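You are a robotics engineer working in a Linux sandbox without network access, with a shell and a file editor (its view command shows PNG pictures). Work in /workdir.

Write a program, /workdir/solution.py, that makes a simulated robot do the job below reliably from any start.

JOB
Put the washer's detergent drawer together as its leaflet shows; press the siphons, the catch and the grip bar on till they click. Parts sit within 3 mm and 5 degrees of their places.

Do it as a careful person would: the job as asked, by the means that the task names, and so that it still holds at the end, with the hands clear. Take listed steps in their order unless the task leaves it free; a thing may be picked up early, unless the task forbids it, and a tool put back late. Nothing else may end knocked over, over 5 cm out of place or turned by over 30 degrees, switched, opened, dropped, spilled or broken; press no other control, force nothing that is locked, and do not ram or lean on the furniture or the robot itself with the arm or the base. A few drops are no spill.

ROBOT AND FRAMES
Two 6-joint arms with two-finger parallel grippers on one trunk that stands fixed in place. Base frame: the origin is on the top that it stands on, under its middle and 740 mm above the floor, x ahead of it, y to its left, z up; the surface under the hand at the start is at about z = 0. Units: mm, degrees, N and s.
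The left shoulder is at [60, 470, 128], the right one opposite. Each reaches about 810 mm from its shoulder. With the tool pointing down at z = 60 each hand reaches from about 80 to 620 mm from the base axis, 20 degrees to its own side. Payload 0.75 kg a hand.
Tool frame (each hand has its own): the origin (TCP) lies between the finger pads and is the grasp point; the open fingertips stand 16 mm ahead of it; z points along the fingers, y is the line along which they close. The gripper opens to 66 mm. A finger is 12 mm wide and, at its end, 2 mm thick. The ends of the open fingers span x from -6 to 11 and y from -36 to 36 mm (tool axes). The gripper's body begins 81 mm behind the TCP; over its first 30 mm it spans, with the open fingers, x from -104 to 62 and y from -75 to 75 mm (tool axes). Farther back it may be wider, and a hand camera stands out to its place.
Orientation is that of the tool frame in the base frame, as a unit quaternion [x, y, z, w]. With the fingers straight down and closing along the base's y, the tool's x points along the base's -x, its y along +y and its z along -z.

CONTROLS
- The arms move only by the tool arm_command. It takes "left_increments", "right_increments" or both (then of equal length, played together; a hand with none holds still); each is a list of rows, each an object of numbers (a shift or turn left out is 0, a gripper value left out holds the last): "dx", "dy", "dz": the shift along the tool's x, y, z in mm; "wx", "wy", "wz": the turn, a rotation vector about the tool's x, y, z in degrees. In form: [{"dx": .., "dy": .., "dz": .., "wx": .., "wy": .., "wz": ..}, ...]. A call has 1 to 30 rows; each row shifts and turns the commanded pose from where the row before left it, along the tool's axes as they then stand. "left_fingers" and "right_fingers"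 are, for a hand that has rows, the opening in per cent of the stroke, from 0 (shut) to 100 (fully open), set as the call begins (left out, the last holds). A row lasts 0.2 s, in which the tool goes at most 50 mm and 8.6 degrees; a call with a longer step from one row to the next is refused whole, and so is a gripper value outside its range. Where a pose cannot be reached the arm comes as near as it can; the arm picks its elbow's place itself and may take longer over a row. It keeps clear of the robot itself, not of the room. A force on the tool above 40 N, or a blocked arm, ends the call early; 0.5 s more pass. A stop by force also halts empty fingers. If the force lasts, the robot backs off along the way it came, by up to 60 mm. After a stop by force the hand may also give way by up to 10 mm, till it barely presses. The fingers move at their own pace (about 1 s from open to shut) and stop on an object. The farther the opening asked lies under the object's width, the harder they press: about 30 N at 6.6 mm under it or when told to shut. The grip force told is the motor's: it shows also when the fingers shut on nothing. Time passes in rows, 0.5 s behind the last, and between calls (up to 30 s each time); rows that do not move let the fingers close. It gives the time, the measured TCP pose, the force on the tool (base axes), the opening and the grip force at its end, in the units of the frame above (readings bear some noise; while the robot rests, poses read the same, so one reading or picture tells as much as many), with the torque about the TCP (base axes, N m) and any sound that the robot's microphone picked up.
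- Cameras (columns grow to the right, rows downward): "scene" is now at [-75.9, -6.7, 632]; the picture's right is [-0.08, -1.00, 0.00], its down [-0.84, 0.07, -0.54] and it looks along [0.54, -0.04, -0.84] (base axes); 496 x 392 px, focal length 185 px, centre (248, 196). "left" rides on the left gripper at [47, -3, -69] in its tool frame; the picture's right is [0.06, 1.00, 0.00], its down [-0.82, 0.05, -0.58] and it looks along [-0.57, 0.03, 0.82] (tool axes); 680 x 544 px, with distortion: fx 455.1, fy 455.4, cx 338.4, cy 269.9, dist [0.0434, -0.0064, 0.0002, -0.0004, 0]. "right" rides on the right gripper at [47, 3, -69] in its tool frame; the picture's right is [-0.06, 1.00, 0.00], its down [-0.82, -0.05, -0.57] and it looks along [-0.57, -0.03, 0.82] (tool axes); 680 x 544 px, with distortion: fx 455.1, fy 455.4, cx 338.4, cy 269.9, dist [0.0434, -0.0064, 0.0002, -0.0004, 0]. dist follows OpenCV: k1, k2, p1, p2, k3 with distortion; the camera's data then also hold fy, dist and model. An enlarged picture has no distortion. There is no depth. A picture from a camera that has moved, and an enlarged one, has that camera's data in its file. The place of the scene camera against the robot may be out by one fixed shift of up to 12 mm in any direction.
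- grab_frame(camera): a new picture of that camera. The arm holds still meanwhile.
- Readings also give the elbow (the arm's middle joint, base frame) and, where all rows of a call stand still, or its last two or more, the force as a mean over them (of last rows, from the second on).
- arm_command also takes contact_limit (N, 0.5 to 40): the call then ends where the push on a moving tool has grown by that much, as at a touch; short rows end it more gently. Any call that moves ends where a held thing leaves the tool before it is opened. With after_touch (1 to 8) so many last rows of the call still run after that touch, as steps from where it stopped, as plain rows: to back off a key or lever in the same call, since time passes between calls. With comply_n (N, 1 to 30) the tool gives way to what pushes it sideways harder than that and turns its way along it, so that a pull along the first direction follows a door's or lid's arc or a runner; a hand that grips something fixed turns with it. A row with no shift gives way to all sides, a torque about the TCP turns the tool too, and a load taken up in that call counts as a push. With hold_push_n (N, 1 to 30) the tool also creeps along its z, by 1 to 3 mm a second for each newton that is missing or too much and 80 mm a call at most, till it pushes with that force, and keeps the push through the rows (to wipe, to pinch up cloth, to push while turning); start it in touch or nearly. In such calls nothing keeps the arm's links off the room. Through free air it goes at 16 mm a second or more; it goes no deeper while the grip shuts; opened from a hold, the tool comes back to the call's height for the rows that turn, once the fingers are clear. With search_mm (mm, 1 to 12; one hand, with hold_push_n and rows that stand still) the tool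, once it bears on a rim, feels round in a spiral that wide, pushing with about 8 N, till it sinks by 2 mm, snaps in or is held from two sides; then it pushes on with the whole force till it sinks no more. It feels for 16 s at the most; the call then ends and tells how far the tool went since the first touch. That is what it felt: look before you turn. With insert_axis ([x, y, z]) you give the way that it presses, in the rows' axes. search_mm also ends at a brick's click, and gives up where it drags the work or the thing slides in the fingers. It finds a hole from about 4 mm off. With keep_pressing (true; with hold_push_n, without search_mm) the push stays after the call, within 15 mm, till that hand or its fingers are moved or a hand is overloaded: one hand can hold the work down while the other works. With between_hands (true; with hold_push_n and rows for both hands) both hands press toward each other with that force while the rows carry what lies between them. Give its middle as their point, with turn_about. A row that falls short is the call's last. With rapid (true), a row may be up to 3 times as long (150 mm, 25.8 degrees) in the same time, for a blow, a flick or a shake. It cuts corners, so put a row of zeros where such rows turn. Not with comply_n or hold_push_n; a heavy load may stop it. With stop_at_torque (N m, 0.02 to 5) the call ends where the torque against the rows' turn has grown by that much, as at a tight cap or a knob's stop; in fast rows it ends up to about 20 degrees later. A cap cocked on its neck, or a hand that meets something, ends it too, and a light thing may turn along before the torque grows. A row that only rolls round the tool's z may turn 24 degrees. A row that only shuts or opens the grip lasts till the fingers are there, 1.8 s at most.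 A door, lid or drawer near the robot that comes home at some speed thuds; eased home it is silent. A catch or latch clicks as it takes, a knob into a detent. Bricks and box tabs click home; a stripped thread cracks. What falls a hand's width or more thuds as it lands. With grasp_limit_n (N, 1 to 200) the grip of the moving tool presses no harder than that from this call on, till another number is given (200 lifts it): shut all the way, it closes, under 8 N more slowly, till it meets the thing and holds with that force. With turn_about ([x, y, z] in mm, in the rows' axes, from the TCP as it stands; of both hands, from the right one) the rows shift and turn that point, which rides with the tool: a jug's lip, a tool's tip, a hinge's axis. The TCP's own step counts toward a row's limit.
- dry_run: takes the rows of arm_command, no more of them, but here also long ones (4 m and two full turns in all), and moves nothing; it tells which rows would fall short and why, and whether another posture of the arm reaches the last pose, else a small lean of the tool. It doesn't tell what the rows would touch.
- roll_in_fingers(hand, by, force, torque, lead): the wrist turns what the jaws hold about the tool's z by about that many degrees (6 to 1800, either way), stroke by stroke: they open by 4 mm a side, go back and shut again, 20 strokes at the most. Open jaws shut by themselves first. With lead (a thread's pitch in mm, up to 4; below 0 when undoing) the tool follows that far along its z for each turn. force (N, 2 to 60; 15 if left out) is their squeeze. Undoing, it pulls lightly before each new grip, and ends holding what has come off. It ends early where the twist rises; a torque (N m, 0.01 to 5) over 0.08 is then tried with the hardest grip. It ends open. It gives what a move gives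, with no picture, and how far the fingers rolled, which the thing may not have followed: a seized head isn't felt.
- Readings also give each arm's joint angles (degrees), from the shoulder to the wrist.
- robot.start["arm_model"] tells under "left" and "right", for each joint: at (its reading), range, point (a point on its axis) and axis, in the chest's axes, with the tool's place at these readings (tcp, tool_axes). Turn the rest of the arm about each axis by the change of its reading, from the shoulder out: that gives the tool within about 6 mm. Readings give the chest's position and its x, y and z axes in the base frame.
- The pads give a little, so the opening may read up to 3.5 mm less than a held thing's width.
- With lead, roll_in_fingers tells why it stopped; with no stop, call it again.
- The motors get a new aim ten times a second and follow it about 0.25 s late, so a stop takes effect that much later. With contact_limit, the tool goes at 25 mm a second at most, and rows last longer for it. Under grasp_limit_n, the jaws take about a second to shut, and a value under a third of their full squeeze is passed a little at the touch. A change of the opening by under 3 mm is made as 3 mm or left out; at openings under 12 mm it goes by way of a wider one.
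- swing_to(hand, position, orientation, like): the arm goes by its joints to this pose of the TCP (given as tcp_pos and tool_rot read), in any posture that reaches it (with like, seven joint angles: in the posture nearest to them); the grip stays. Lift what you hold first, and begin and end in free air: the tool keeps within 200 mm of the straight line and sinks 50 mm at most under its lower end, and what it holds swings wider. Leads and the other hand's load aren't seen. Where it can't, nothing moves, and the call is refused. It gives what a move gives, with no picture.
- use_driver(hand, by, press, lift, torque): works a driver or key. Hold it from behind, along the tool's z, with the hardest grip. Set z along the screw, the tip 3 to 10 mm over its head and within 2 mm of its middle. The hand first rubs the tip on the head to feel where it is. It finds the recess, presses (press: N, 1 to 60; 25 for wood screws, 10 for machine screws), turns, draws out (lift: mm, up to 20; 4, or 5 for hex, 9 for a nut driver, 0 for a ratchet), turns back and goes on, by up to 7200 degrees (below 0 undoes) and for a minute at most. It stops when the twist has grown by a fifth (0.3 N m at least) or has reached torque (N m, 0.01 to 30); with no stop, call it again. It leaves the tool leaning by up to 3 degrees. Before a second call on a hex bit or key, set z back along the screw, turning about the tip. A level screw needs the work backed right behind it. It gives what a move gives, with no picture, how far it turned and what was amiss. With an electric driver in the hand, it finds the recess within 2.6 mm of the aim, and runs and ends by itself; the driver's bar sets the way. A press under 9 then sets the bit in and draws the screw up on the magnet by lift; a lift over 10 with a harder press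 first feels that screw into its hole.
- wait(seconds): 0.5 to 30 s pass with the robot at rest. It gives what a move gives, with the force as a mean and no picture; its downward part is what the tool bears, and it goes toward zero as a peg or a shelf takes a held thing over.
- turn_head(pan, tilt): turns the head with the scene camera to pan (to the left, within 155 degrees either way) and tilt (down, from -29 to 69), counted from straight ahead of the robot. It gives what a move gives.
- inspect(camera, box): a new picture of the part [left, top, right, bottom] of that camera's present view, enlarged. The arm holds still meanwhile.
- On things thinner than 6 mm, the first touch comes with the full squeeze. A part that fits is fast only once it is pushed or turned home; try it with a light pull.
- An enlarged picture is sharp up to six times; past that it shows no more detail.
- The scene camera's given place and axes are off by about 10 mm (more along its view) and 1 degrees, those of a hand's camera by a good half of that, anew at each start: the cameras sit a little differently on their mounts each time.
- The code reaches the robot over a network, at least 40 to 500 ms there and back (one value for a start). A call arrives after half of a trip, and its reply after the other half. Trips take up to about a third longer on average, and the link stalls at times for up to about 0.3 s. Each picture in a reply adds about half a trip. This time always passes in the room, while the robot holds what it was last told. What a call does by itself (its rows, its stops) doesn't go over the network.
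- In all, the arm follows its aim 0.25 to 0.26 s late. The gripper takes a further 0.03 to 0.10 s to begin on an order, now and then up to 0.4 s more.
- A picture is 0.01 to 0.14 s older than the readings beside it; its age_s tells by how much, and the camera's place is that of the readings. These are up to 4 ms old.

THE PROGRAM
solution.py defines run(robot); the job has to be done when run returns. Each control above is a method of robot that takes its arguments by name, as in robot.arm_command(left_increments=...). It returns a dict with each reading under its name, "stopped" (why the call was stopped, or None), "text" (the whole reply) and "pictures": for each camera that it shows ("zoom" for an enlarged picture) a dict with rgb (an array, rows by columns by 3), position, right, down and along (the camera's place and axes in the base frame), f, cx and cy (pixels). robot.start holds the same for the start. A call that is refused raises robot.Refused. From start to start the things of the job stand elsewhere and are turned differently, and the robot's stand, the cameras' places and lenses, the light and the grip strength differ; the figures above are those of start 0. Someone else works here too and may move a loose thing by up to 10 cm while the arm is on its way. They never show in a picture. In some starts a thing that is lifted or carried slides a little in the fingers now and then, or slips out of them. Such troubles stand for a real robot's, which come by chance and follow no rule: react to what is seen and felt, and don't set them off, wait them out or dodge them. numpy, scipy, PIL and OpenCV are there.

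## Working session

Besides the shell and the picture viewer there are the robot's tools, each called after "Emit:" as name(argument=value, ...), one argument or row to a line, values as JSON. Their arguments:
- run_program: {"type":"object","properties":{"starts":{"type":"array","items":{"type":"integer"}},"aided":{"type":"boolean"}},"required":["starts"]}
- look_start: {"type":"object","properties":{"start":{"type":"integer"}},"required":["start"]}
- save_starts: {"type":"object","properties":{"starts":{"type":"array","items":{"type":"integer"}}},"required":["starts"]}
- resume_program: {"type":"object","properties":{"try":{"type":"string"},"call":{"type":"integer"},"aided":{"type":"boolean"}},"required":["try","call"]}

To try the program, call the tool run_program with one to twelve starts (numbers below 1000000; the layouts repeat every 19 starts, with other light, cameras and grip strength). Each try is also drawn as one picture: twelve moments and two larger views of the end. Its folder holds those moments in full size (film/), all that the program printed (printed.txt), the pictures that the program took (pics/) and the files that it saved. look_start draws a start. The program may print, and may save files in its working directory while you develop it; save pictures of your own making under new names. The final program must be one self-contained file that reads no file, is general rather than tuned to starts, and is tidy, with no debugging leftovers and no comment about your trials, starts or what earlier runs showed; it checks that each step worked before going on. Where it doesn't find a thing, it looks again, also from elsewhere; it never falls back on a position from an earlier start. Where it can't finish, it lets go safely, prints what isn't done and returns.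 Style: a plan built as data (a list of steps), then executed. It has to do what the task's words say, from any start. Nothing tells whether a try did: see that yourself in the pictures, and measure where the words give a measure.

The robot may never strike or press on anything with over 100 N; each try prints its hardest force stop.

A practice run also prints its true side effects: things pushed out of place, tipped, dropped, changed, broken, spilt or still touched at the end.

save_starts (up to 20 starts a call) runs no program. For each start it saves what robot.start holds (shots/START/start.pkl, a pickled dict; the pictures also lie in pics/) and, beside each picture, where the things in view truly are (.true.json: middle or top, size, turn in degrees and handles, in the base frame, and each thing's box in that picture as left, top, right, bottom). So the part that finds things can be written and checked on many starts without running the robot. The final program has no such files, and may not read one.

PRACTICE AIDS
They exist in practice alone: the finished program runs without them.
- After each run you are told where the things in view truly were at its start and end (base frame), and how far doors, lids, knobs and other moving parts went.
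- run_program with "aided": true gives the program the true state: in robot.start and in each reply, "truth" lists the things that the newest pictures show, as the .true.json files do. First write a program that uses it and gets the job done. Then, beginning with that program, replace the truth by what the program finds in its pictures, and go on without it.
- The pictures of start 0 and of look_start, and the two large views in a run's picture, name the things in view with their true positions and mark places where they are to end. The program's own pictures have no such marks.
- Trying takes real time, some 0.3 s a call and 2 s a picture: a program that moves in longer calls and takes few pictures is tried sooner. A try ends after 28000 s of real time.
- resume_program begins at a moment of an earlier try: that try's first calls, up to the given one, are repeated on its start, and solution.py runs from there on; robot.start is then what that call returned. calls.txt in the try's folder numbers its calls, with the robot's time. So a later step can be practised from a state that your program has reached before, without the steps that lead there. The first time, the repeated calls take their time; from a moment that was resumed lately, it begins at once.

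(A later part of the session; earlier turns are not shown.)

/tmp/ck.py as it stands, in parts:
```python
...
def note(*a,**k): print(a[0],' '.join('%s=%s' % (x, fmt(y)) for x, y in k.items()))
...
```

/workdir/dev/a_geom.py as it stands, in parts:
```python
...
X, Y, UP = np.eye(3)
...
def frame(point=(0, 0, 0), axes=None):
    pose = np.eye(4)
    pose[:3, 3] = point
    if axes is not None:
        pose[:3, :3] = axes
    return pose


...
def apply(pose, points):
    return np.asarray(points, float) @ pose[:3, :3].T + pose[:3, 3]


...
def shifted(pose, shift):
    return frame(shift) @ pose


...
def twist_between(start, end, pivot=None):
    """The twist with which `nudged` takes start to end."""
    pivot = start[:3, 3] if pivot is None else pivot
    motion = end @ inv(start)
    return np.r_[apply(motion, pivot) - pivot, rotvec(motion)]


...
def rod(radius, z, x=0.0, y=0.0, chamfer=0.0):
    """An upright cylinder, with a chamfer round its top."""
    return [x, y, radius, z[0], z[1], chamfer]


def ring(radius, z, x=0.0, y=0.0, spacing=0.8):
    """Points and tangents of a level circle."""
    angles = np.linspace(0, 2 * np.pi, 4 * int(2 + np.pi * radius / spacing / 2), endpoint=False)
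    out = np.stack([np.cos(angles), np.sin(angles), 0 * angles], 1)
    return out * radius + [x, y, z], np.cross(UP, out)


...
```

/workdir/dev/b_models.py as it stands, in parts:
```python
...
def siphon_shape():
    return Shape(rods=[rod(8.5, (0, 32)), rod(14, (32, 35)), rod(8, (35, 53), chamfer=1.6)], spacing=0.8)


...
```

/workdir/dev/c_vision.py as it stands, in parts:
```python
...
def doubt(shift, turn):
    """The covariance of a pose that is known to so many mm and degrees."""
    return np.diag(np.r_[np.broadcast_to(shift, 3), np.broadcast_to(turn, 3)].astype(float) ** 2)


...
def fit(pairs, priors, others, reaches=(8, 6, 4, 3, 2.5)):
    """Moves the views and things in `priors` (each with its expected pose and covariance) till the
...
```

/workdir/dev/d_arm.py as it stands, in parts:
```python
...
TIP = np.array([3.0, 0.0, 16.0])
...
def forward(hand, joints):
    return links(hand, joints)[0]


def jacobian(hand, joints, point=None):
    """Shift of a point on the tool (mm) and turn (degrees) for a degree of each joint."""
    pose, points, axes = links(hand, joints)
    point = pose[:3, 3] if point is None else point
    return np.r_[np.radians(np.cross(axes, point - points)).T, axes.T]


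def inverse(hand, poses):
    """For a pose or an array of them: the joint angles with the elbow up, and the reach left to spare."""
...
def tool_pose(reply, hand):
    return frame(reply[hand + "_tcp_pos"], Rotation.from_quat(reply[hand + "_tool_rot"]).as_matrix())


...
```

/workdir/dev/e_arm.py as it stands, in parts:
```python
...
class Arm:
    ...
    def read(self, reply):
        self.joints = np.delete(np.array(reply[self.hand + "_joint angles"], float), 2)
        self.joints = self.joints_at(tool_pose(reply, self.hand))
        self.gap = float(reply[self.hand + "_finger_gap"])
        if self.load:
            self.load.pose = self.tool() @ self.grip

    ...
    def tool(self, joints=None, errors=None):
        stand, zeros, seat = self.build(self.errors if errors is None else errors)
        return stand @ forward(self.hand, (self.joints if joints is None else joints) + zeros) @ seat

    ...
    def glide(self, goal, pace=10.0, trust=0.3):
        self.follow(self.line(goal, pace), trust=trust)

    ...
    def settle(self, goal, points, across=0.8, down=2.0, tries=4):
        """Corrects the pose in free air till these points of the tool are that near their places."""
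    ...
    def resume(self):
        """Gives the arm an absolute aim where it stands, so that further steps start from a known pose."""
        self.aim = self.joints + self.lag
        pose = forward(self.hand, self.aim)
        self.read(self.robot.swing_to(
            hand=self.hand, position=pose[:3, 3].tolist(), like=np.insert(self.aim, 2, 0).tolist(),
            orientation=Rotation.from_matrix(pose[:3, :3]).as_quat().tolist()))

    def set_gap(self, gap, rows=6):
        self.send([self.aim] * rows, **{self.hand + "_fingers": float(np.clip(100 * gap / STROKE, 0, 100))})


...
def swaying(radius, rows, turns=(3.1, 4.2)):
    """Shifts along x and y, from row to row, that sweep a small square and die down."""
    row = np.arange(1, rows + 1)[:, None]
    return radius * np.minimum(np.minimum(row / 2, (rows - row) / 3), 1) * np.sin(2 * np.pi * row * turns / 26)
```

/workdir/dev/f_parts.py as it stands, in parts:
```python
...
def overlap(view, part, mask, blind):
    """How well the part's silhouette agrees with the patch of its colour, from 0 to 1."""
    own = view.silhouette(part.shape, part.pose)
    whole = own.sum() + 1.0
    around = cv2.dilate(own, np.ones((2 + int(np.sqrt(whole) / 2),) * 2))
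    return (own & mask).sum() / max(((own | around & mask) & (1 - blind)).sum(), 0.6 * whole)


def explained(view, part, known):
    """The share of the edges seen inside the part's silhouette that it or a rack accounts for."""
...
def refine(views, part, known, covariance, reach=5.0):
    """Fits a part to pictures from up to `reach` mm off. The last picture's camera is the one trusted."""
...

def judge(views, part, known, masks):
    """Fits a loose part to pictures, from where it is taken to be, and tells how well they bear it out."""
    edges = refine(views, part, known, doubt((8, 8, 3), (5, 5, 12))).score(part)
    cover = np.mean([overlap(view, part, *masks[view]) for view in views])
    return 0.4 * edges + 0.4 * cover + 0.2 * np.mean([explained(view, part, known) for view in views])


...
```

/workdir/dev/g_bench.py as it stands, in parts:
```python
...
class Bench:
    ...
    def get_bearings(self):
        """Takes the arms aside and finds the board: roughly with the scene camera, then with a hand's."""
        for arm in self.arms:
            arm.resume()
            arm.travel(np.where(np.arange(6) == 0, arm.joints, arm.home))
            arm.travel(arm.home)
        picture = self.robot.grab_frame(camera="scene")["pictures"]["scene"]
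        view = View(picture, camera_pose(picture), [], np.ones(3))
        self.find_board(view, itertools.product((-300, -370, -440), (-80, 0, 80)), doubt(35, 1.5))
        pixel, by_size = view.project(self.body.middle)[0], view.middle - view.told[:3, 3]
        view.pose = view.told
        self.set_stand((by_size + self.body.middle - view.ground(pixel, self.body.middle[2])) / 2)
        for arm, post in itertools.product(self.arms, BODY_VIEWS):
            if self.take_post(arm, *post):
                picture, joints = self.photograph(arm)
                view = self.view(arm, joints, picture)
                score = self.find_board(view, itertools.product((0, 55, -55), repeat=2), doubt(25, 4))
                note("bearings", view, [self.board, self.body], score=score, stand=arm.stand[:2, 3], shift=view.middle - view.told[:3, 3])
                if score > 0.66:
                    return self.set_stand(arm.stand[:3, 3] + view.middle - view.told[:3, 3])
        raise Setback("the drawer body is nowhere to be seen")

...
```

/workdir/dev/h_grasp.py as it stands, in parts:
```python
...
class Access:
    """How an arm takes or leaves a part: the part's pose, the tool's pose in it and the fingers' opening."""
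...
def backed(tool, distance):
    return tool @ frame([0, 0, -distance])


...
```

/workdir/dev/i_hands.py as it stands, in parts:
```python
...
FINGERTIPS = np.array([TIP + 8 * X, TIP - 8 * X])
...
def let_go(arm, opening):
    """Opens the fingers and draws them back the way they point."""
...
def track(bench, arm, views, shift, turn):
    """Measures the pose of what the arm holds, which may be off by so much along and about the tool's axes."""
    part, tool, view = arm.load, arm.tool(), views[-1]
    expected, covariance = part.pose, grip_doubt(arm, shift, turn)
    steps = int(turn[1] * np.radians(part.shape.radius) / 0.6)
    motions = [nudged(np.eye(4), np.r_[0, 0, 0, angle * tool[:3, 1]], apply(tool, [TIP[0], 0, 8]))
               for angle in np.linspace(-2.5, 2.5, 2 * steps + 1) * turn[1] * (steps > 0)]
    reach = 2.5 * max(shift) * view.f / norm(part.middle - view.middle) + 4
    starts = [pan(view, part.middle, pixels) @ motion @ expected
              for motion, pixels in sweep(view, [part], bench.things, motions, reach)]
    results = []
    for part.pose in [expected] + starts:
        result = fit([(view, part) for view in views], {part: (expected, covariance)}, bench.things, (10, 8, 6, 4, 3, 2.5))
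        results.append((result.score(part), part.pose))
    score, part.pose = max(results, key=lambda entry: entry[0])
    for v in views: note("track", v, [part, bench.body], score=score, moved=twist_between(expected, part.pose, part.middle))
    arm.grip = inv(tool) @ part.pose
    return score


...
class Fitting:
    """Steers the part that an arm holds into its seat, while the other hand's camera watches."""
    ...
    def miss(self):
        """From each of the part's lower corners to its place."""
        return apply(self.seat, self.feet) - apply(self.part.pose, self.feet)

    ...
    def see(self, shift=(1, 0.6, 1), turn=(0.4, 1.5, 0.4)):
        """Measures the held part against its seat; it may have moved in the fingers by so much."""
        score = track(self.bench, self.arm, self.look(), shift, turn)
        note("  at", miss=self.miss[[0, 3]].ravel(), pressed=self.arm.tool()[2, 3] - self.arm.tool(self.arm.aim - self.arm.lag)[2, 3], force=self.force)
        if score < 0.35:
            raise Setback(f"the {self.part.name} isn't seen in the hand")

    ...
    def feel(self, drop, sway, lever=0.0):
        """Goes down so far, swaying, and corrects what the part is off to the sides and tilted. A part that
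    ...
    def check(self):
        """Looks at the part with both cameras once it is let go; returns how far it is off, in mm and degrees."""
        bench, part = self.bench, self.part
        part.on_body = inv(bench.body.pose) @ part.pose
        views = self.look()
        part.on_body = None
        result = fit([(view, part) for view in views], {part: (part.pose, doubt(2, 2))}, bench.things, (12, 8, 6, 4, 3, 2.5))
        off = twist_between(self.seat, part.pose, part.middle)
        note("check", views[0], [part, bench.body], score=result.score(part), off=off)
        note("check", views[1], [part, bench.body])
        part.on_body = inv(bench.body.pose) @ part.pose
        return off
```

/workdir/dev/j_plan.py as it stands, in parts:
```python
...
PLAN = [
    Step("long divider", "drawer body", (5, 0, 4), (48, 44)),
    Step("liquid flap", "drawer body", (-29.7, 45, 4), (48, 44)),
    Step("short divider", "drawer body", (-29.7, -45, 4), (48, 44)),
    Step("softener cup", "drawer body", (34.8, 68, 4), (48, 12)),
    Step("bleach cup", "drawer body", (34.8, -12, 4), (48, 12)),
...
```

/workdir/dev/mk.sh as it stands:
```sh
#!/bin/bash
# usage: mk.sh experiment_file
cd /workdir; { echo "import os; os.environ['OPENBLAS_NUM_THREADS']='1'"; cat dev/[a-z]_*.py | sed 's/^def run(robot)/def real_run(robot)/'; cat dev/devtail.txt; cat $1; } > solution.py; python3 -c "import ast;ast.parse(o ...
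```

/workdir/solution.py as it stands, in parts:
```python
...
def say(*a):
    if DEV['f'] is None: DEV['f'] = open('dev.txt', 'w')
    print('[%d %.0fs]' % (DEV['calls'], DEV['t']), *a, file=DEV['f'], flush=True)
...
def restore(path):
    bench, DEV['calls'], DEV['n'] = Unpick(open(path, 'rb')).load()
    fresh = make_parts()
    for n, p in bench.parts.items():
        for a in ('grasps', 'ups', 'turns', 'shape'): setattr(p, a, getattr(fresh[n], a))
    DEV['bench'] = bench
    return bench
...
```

View /tmp/m.png

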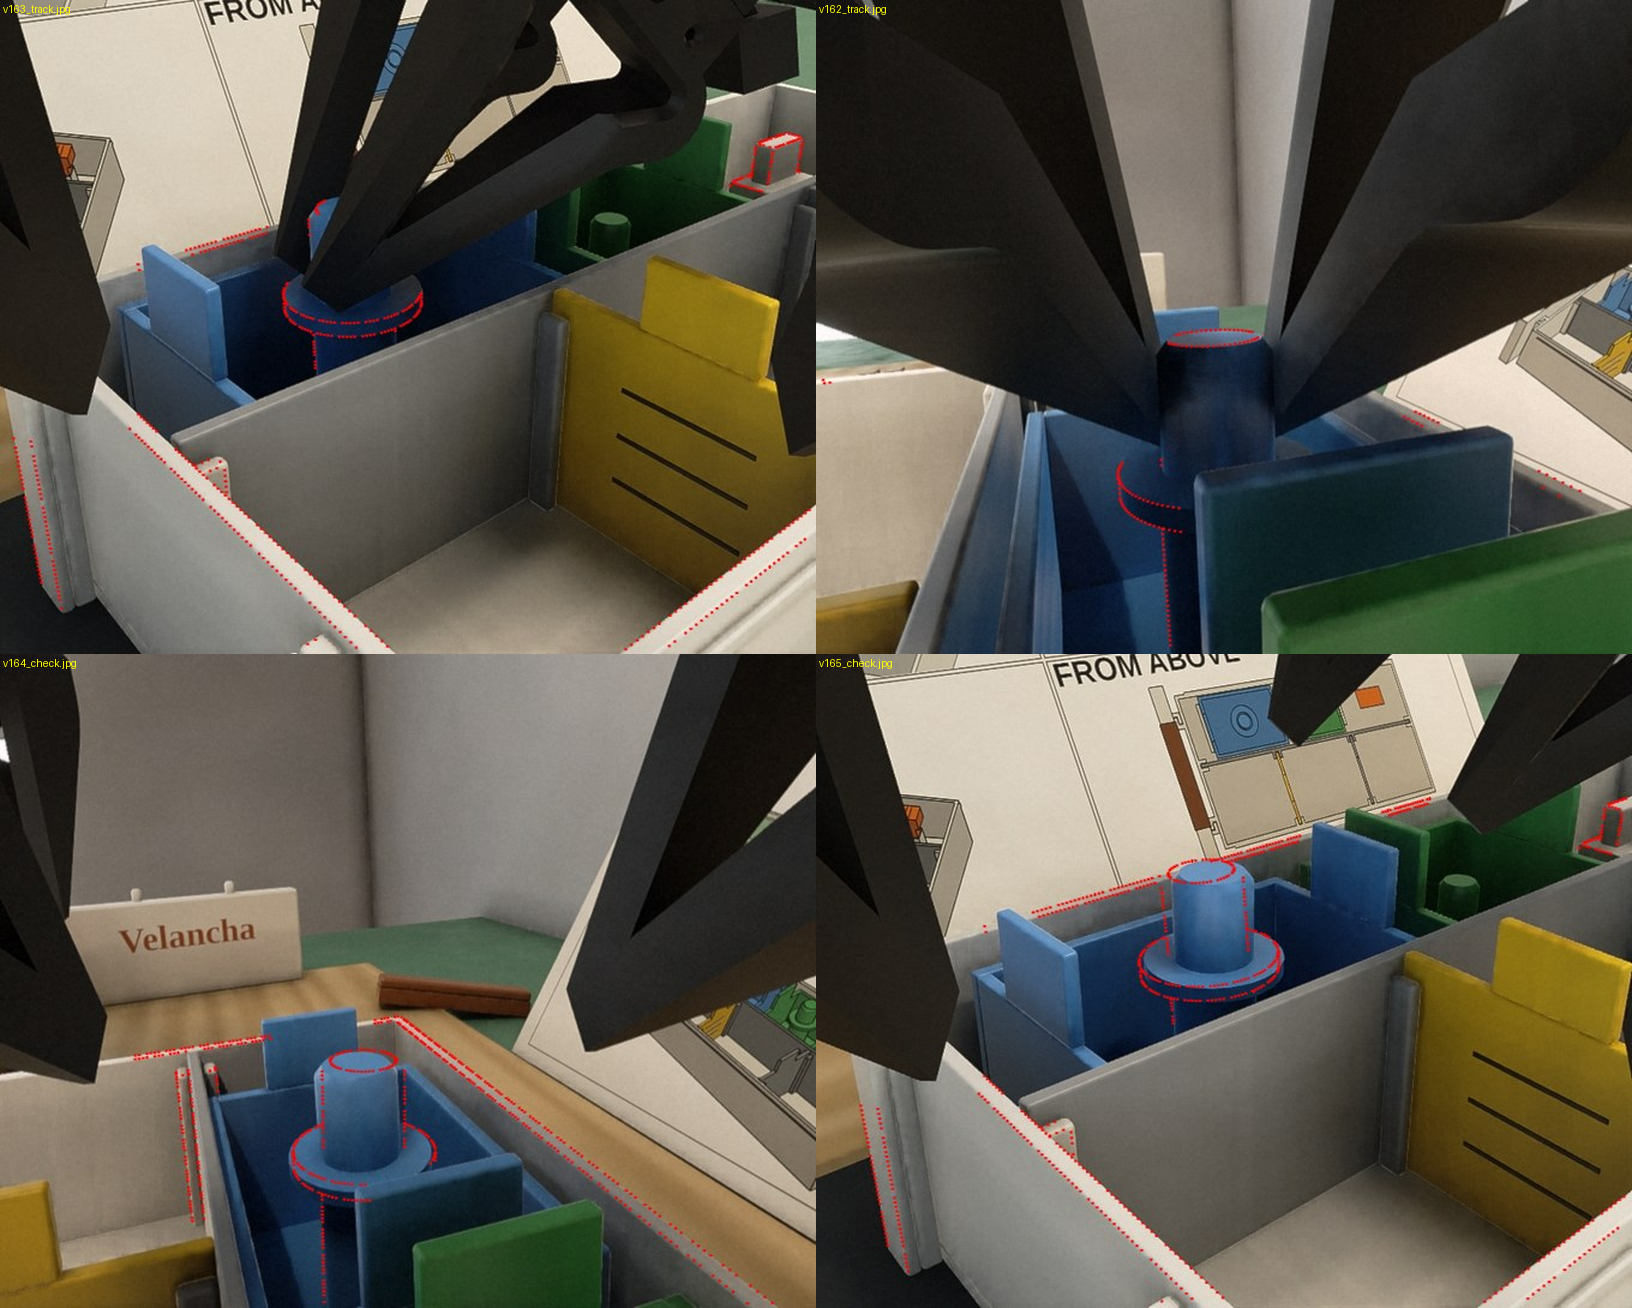

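View /workdir/runs/029_start1/film.png

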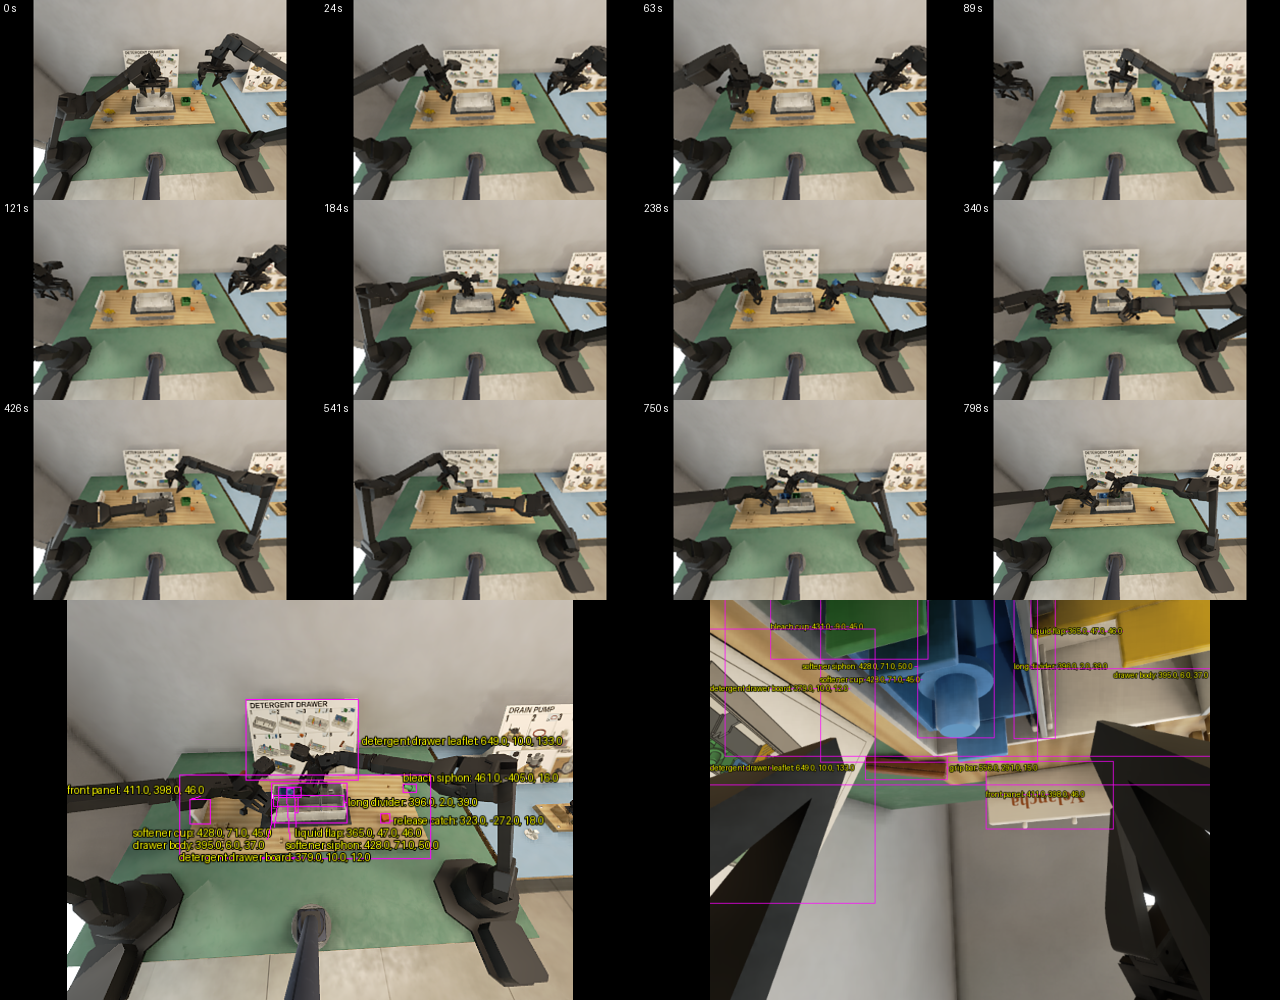

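```bash
cd /workdir; ls runs/029_start1 runs/029_start1/film; python3 - <<'EOF'
import json
d=json.load(open('/workdir/shots/1/pics/000_scene.true.json'))
print(d.keys()); print(set(k for t in d['things'] for k in t))
EOF
```

```text
runs/029_start1:
calls.txt
dev.txt
film
film.png
log.pkl
pics
printed.txt
solution.py
v158_track.jpg
v159_track.jpg
v160_track.jpg
v161_track.jpg
v162_track.jpg
v163_track.jpg
v164_check.jpg
v165_check.jpg

runs/029_start1/film:
00_0s.png
01_24s.png
02_63s.png
03_89s.png
04_121s.png
05_184s.png
06_238s.png
07_340s.png
08_426s.png
09_541s.png
10_750s.png
11_798s.png
dict_keys(['time_s', 'things'])
{'box', 'size', 'centre', 'foot_top_z', 'yaw', 'name', 'tilt'}
```

```bash
cd /workdir; python3 - <<'EOF'
def sub(path, old, new, cnt=1):
    s=open(path).read(); assert s.count(old)>=1, (path, old[:60]); open(path,'w').write(s.replace(old,new,cnt))
sub('dev/i_hands.py','''        result = fit([(view, part) for view in views], {part: (part.pose, doubt(2, 2))}, bench.things, (12, 8, 6, 4, 3, 2.5))
        off = twist_between(self.seat, part.pose, part.middle)
        note("check", views[0], [part, bench.body], score=result.score(part), off=off)
''','''        starts = [part.pose] + [shifted(self.seat, height * UP) for height in (0, 2, 4)]
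        score = best_fit(views, part, bench.things, starts, (self.seat, doubt(3, 3)))
        off = twist_between(self.seat, part.pose, part.middle)
        note("check", views[0], [part, bench.body], score=score, off=off)
''')
sub('dev/i_hands.py','''    results = []
    for part.pose in [expected] + starts:
        result = fit([(view, part) for view in views], {part: (expected, covariance)}, bench.things, (10, 8, 6, 4, 3, 2.5))
        results.append((result.score(part), part.pose))
    score, part.pose = max(results, key=lambda entry: entry[0])
''','''    score = best_fit(views, part, bench.things, [expected] + starts, (expected, covariance))
''')
sub('dev/f_parts.py','''def judge(views''','''def best_fit(views, part, known, starts, prior):
    """Fits a part to pictures from each of these poses, leaves it in the best one and returns its score."""
    results = []
    for part.pose in starts:
        result = fit([(view, part) for view in views], {part: prior}, known, (10, 8, 6, 4, 3, 2.5))
        results.append((result.score(part), part.pose))
    score, part.pose = max(results, key=lambda entry: entry[0])
    return score


def judge(views''')
sub('dev/f_parts.py','''    edges = refine(views, part, known, doubt((8, 8, 3), (5, 5, 12))).score(part)
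    cover = np.mean([overlap(view, part, *masks[view]) for view in views])
    return 0.4 * edges + 0.4 * cover + 0.2 * np.mean([explained(view, part, known) for view in views])''','''    result = refine(views, part, known, doubt((8, 8, 3), (5, 5, 12)))
    looks = max(0.4 * overlap(view, part, *masks[view]) + 0.2 * explained(view, part, known) for view in views)
    return looks + 0.4 * min(result.score(view) for view in views)''')
sub('dev/b_models.py','''rod(8, (35, 53), chamfer=1.6)], spacing=0.8)''','''rod(8, (35, 53), chamfer=1.6)],
                 marks=[ring(5.3, -0.01)], spacing=0.8)''')
sub('dev/g_bench.py','if score > 0.66:\n                    return self.set_stand','if score > 0.58:\n                    return self.set_stand')
EOF
cat > /tmp/x8.txt <<'EOF'
def rep(tag, f, r):
    h = f.arm.hand
    say(tag, 'miss', f.miss[[0, 3]].ravel().round(1), 'F', r[h + '_wrist_force'], r.get(h + '_mean force'), r[h + '_moment'], [l for l in r['text'].split('\n') if not l.startswith(('left', 'right', 'chest', 'head', 'time'))])
def dev_run(robot):
    b = restore(f'/workdir/runs/028_start{START}/ck_in_softener_siphon.pkl')
    arm = b.arms[1]; step = PLAN[5]
    f = Fitting(b, step, Access(arm, None, None, 16, 30))
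    f.see(); f.feel(f.height - 4, swaying(0.8, 12)); f.see()
    for push in (8, 16, 23, 30, 30):
        axis = (-arm.tool()[2, :3]).tolist()
        r = robot.arm_command(right_increments=[{'dx': 0}] * 6, hold_push_n=push, insert_axis=axis, **OPT)
        for a in b.arms: a.read(r)
        rep('push %d' % push, f, r)
    f.see()
    arm.resume(); f.see()
    let_go(arm, 30); f.check()
    # fingertip press
    arm.set_gap(0, 6)
    top = apply(f.part.pose, [0, 0, 53]); axes = arm.tool()[:3, :3]
    goal = frame(top - axes @ TIP, axes)
    arm.glide(shifted(goal, 20 * UP)); arm.settle(shifted(goal, 8 * UP), FINGERTIPS); arm.glide(goal, 2, 0)
    for push in (12, 22, 30, 30):
        r = robot.arm_command(right_increments=[{'dx': 0}] * 6, hold_push_n=push, insert_axis=(-arm.tool()[2, :3]).tolist(), **OPT)
        for a in b.arms: a.read(r)
        rep('tip %d %s' % (push, (apply(arm.tool(), TIP) - top).round(1)), f, r)
    arm.resume(); arm.glide(shifted(arm.tool(), 15 * UP), 4, 0); arm.glide(backed(arm.tool(), 40)); arm.set_gap(66); f.check()
START=1; OPT={'comply_n': 3}
EOF
dev/mk.sh /tmp/x8.txt
```

```text
(no output)
```

Emit:
resume_program(
  try="028_start1",
  call=319,
)

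```text
start 1: the program ran to its end; ended at 829 s after 38 calls; force stops 0; side effects: none; picture: runs/030_start1/film.png
truly, at the start (base frame, mm): long divider middle [251.0, 0.0, 33.0], turned -90.0 degrees; short divider middle [259.0, 310.0, 40.0], turned -90.0 degrees; liquid flap middle [319.0, 310.0, 40.0], turned -90.0 degrees; softener cup middle [555.0, -363.0, 38.0], turned -173.0 degrees; bleach cup middle [384.0, -230.0, 39.0], turned -90.0 degrees; front panel middle [411.0, 398.0, 46.0], turned 93.0 degrees; softener siphon middle [437.0, -467.0, 13.0], turned 87.0 degrees; bleach siphon middle [461.0, -405.0, 16.0], turned -38.0 degrees; release catch middle [323.0, -272.0, 18.0], turned 178.0 degrees; grip bar middle [555.0, 291.0, 15.0], turned -104.0 degrees; drawer body middle [389.0, 4.0, 37.0], turned -90.0 degrees; detergent drawer board middle [379.0, 10.0, 12.0], turned -90.0 degrees; detergent drawer leaflet middle [649.0, 10.0, 133.0], turned -90.0 degrees
truly, at the end (base frame, mm): long divider middle [398.0, 3.0, 39.0], turned -90.0 degrees; short divider middle [365.0, -42.0, 46.0], turned 0.0 degrees; liquid flap middle [366.0, 48.0, 46.0], turned 0.0 degrees; softener cup middle [432.0, 72.0, 45.0], turned -90.0 degrees; bleach cup middle [432.0, -8.0, 45.0], turned -90.0 degrees; front panel middle [412.0, 399.0, 46.0], turned 93.0 degrees; softener siphon middle [432.0, 72.0, 50.0], turned -128.0 degrees; bleach siphon middle [461.0, -405.0, 16.0], turned -38.0 degrees; release catch middle [324.0, -271.0, 18.0], turned 178.0 degrees; grip bar middle [557.0, 292.0, 15.0], turned -104.0 degrees; drawer body middle [396.0, 7.0, 37.0], turned -90.0 degrees; detergent drawer board middle [380.0, 11.0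, 12.0], turned -90.0 degrees; detergent drawer leaflet middle [649.0, 10.0, 133.0], turned -90.0 degrees
```

```bash
cd /workdir; grep -v "_track" runs/030_start1/dev.txt | cut -c1-260
```

```text
[321 0s] sight score=(0.77 0.78) own=[0.21 0.59 -0.23 0.01 0.03 -0.07] mate=[-0.09 -0.46 -0.31] body=[0.04 -0.04 -0.05]
[321 0s]   at miss=[0.05 -0.56 -26.5 0.05 -0.56 -26.3] pressed=7.14 force=0.00
[324 773s] sight score=(0.66 0.75) own=[0.37 -0.51 0.11 0.06 -0.06 -0.09] mate=[-0.01 0.03 -0.07] body=[0.05 -0.06 -0.02]
[324 773s]   at miss=[-0.75 0.72 -8.1 -0.76 0.71 -8.6] pressed=12.10 force=3.30
[325 776s] push 8 miss [-1.  -1.8 -2.1 -1.  -1.8 -2.3] F [1.3, 0.9, 13.7] [0.84, 1.23, 9.24] [-0.34, 0.26, 0.09] []
[326 778s] push 16 miss [-2.7 -4.1 -2.4 -2.7 -4.1 -2.2] F [-1.4, -1.7, 17.3] [-1.16, -0.85, 15.69] [-0.39, 0.26, 0.12] []
[327 780s] push 23 miss [-4.3 -6.9 -2.1 -4.3 -6.9 -1.5] F [-5.8, -5.7, 22.0] [-4.51, -3.96, 20.28] [-0.4, 0.34, 0.12] []
[328 782s] SOUND heard: snap
[328 782s] push 30 miss [ -7.  -10.8   1.6  -7.  -10.8   2.7] F [-9.3, -8.0, 27.5] [-8.59, -7.65, 25.72] [-0.33, 0.43, 0.14] ['heard: snap']
[329 785s] push 30 miss [ -8.4 -13.    1.7  -8.4 -13.    3.1] F [-11.8, -9.8, 33.3] [-11.16, -10.86, 30.76] [-0.4, 0.5, 0.12] []
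[331 785s] sight score=(0.34 0.58) own=[-1.44 0.14 -0.79 -0.03 0.11 0.10] mate=[-0.07 -0.07 -0.33] body=[2.41 6.2 -0.06]
[331 785s]   at miss=[-3.07 -0.95 -1.00 -3.07 -0.95 -1.39] pressed=1.08 force=3.30
[334 787s] sight score=(0.00 0.59) own=[0.00 -0.00 0.00 0.00 0.00 0.00] mate=[-0.04 0.02 -0.23] body=[0.03 0.22 0.01]
[334 787s]   at miss=[-3.30 -0.54 -1.00 -3.31 -0.54 -1.26] pressed=-0.12 force=3.30
[341 799s] sight score=(0.83 0.58) own=[-2.47 0.60 0.82 0.06 0.04 0.23] mate=[-0.02 0.04 -0.41] body=[-0.17 0.15 -0.13]
[341 799s] v166_check score=0.60 off=[-1.95 0.42 2.27 0.51 0.37 -0.00]
[341 799s] v167_check 
[348 813s] tip 12 [7.2 5.5 3. ] miss [ 2.1 -0.7 -2.5  2.1 -0.7 -2. ] F [4.8, 6.3, 11.9] [0.65, 1.34, 8.52] [-0.12, 0.18, 0.07] []
[349 816s] tip 22 [12.3  7.2  0.8] miss [ 2.1 -0.7 -2.5  2.1 -0.7 -2. ] F [2.7, 2.2, 20.4] [2.91, 3.14, 16.64] [-0.19, 0.26, 0.14] []
[350 818s] tip 30 [15.2  9.   0.1] miss [ 2.1 -0.7 -2.5  2.1 -0.7 -2. ] F [-3.5, -3.4, 28.3] [-0.43, -0.47, 25.56] [-0.15, 0.35, 0.2] []
[351 820s] tip 30 [17.4  9.7 -0.4] miss [ 2.1 -0.7 -2.5  2.1 -0.7 -2. ] F [-2.8, -3.6, 34.0] [-3.54, -3.71, 31.2] [-0.22, 0.41, 0.18] []
[357 828s] sight score=(0.83 0.69) own=[0.12 0.13 0.34 0.01 0.00 0.01] mate=[-0.08 0.03 -0.44] body=[0.01 0.14 -0.07]
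[357 828s] v168_check score=0.60 off=[0.66 1.62 1.85 1.40 -1.19 -0.01]
[357 828s] v169_check 
```

```bash
cd /workdir; cat > /tmp/k.py <<'EOF'
exec(open('/workdir/dev/off.py').read())
L=pickle.load(open('/workdir/runs/030_start1/log.pkl','rb'))
for n,name,args,r,st in L:
    if 'hold_push_n' in args or n in(322,347):
        q=inverse('right',tool_pose(r,'right'))[0]; print(n,q,r['right_tcp_pos'],r['right_wrist_force'],r['right_moment'])
        if n==329: q1=q; F=np.array(r['right_mean force'])
J=jacobian('right',q1,apply(forward('right',q1),[3,0,8]))[:3]
for K in ([.75,4.6,4,.175,.65,.18],[1.4,2.1,1.4,.35,.35,.35],[1.4,4.6,4,.7,1.5,.35]):
    C=J@np.diag(1/np.array(K))@np.degrees(J).T/1000
    print(K,'\n',C,'\n  Cz',C[:,2],' u=drift-CF',np.array([8.4,13,-3])-C@F, np.degrees(J).T@F/1000)
# all contact data with known aim
for run,lo,hi in (('028_start1',325,334),('028_start7',327,336)):
  L=pickle.load(open(f'/workdir/runs/{run}/log.pkl','rb'))
  for i,(n,name,args,r,st) in enumerate(L[:-1]):
    if lo<=n<=hi:
        aim,lag=L[i+1][4][1]; q=inverse('right',tool_pose(r,'right'))[0]; J=jacobian('right',q)
        F=np.array(r.get('right_mean force',r['right_wrist_force'])); 
        print(n,(aim-q-lag).round(2),-(np.degrees(J[:3].T)@F/1000+J[3:].T@np.array(r['right_moment'])).round(2))
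EOF
python3 /tmp/k.py
```

```text
322 [ 52.86  41.9   61.97  18.27  42.15 -39.04] [418.7, 73.3, 80.0] [1.4, -0.3, 3.3] [-0.1, 0.11, 0.04]
325 [ 52.9   42.33  62.69  19.47  40.57 -40.32] [418.2, 75.4, 73.8] [1.3, 0.9, 13.7] [-0.34, 0.26, 0.09]
326 [ 52.86  42.22  63.35  20.54  39.13 -41.46] [418.8, 77.1, 73.8] [-1.4, -1.7, 17.3] [-0.39, 0.26, 0.12]
327 [ 52.92  42.08  64.28  21.64  37.16 -42.43] [419.2, 79.2, 73.3] [-5.8, -5.7, 22.0] [-0.4, 0.34, 0.12]
328 [ 52.94  42.36  65.29  23.6   34.58 -44.57] [420.1, 82.3, 69.3] [-9.3, -8.0, 27.5] [-0.33, 0.43, 0.14]
329 [ 52.91  42.4   65.74  24.92  33.36 -45.87] [420.7, 83.9, 68.9] [-11.8, -9.8, 33.3] [-0.4, 0.5, 0.12]
347 [ 52.78  38.98  68.35  25.14  34.48 -45.16] [414.0, 75.6, 87.2] [-3.4, -4.4, 2.5] [-0.18, 0.12, 0.09]
348 [ 52.54  39.5   68.6   27.7   31.75 -47.72] [419.5, 79.7, 86.7] [4.8, 6.3, 11.9] [-0.12, 0.18, 0.07]
349 [ 52.31  39.91  69.2   30.38  29.44 -50.37] [423.4, 81.7, 84.2] [2.7, 2.2, 20.4] [-0.19, 0.26, 0.14]
350 [ 52.29  39.94  70.32  33.61  26.86 -53.89] [425.0, 83.8, 83.3] [-3.5, -3.4, 28.3] [-0.15, 0.35, 0.2]
351 [ 52.11  40.08  70.74  36.09  25.78 -56.43] [426.6, 84.6, 82.6] [-2.8, -3.6, 34.0] [-0.22, 0.41, 0.18]
[0.75, 4.6, 4, 0.175, 0.65, 0.18] 
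 [[ 8.53 -4.79  0.5 ]
 [-4.79  3.99  1.08]
 [ 0.5   1.08  2.96]] 
  Cz [0.5  1.08 2.96]  u=drift-CF [ 36.25 -30.34 -76.72] [  2.28 -19.35  -8.98   1.4   -0.84   0.02]
[1.4, 2.1, 1.4, 0.35, 0.35, 0.35] 
 [[ 5.63 -1.78  1.69]
 [-1.78  2.78  1.96]
 [ 1.69  1.96  6.54]] 
  Cz [1.69 1.96 6.54]  u=drift-CF [  -0.18  -36.81 -163.97] [  2.28 -19.35  -8.98   1.4   -0.84   0.02]
[1.4, 4.6, 4, 0.7, 1.5, 0.35] 
 [[ 4.39 -2.37  0.49]
 [-2.37  2.04  0.69]
 [ 0.49  0.69  2.62]] 
  Cz [0.49 0.69 2.62]  u=drift-CF [ 16.55 -12.43 -70.61] [  2.28 -19.35  -8.98   1.4   -0.84   0.02]
325 [ 0.15  0.85  0.51  0.28 -0.29 -0.59] [ 0.35  3.08  2.68 -0.15  0.98  0.02]
326 [ 0.17  0.98  0.61 -0.28 -0.47  0.23] [ 0.16  2.52  1.23 -0.02  0.09  0.06]
327 [ 0.05  1.23  0.29 -0.41  0.07  0.13] [ 0.83  6.01  5.02 -0.27  1.92  0.02]
328 [-0.05  1.48  0.1  -0.42  0.4   0.04] [-0.17  4.06  1.33 -0.25 -0.12 -0.04]
329 [-0.09  1.69 -0.02 -0.67  0.57  0.46] [-0.84  4.51  2.12 -0.36  0.23 -0.01]
330 [-0.02  1.63  0.5  -0.74 -0.13  0.56] [-0.8   4.03  0.35 -0.33 -0.91 -0.06]
331 [-0.05  1.81  0.48 -0.7  -0.04  0.46] [-0.18  5.65  2.97 -0.33  0.38  0.02]
332 [-0.07  1.85  0.71 -0.59 -0.13  0.15] [-0.24  6.71  3.56 -0.41  0.47  0.01]
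333 [-0.06  1.89  0.88 -0.79 -0.12  0.23] [ 0.08  8.33  5.42 -0.5   1.35 -0.01]
334 [-0.03  1.93  1.08 -0.92 -0.12  0.19] [-0.28  7.27  3.16 -0.55  0.27 -0.09]
327 [-0.14  0.7   0.66 -0.13 -0.4   0.68] [-0.04  2.22  1.12  0.26 -0.24 -0.06]
328 [-0.21  0.67  0.99 -0.09 -0.66  0.79] [-0.03  2.82  0.83  0.39 -0.57  0.04]
329 [-0.25  0.77  0.83  0.62 -0.31  0.61] [-1.96  6.4   5.02  1.25  1.07  0.05]
330 [-0.31  0.81  0.91  1.12 -0.25  0.18] [-1.46  6.55  5.64  1.51  1.37  0.02]
331 [-0.36  0.81  1.07  1.54 -0.34 -0.23] [-1.72  6.82  6.03  1.66  1.61  0.04]
332 [-0.33  0.99  1.01  1.7  -0.21 -0.25] [-1.32  6.68  5.62  1.68  1.48  0.08]
333 [-0.24  1.2   1.02  1.56 -0.07 -0.14] [-1.46  7.71  7.02  1.99  1.97  0.06]
334 [-0.17  1.4   0.99  1.55  0.03 -0.14] [-1.13  7.78  5.86  1.64  1.07 -0.03]
335 [-0.1   1.64  0.89  1.55  0.2  -0.08] [-1.16  8.2   6.51  1.95  1.35  0.03]
336 [-0.02  1.92  0.72  1.56  0.47 -0.03] [-1.16  9.01  6.89  2.03  1.28  0.05]
```

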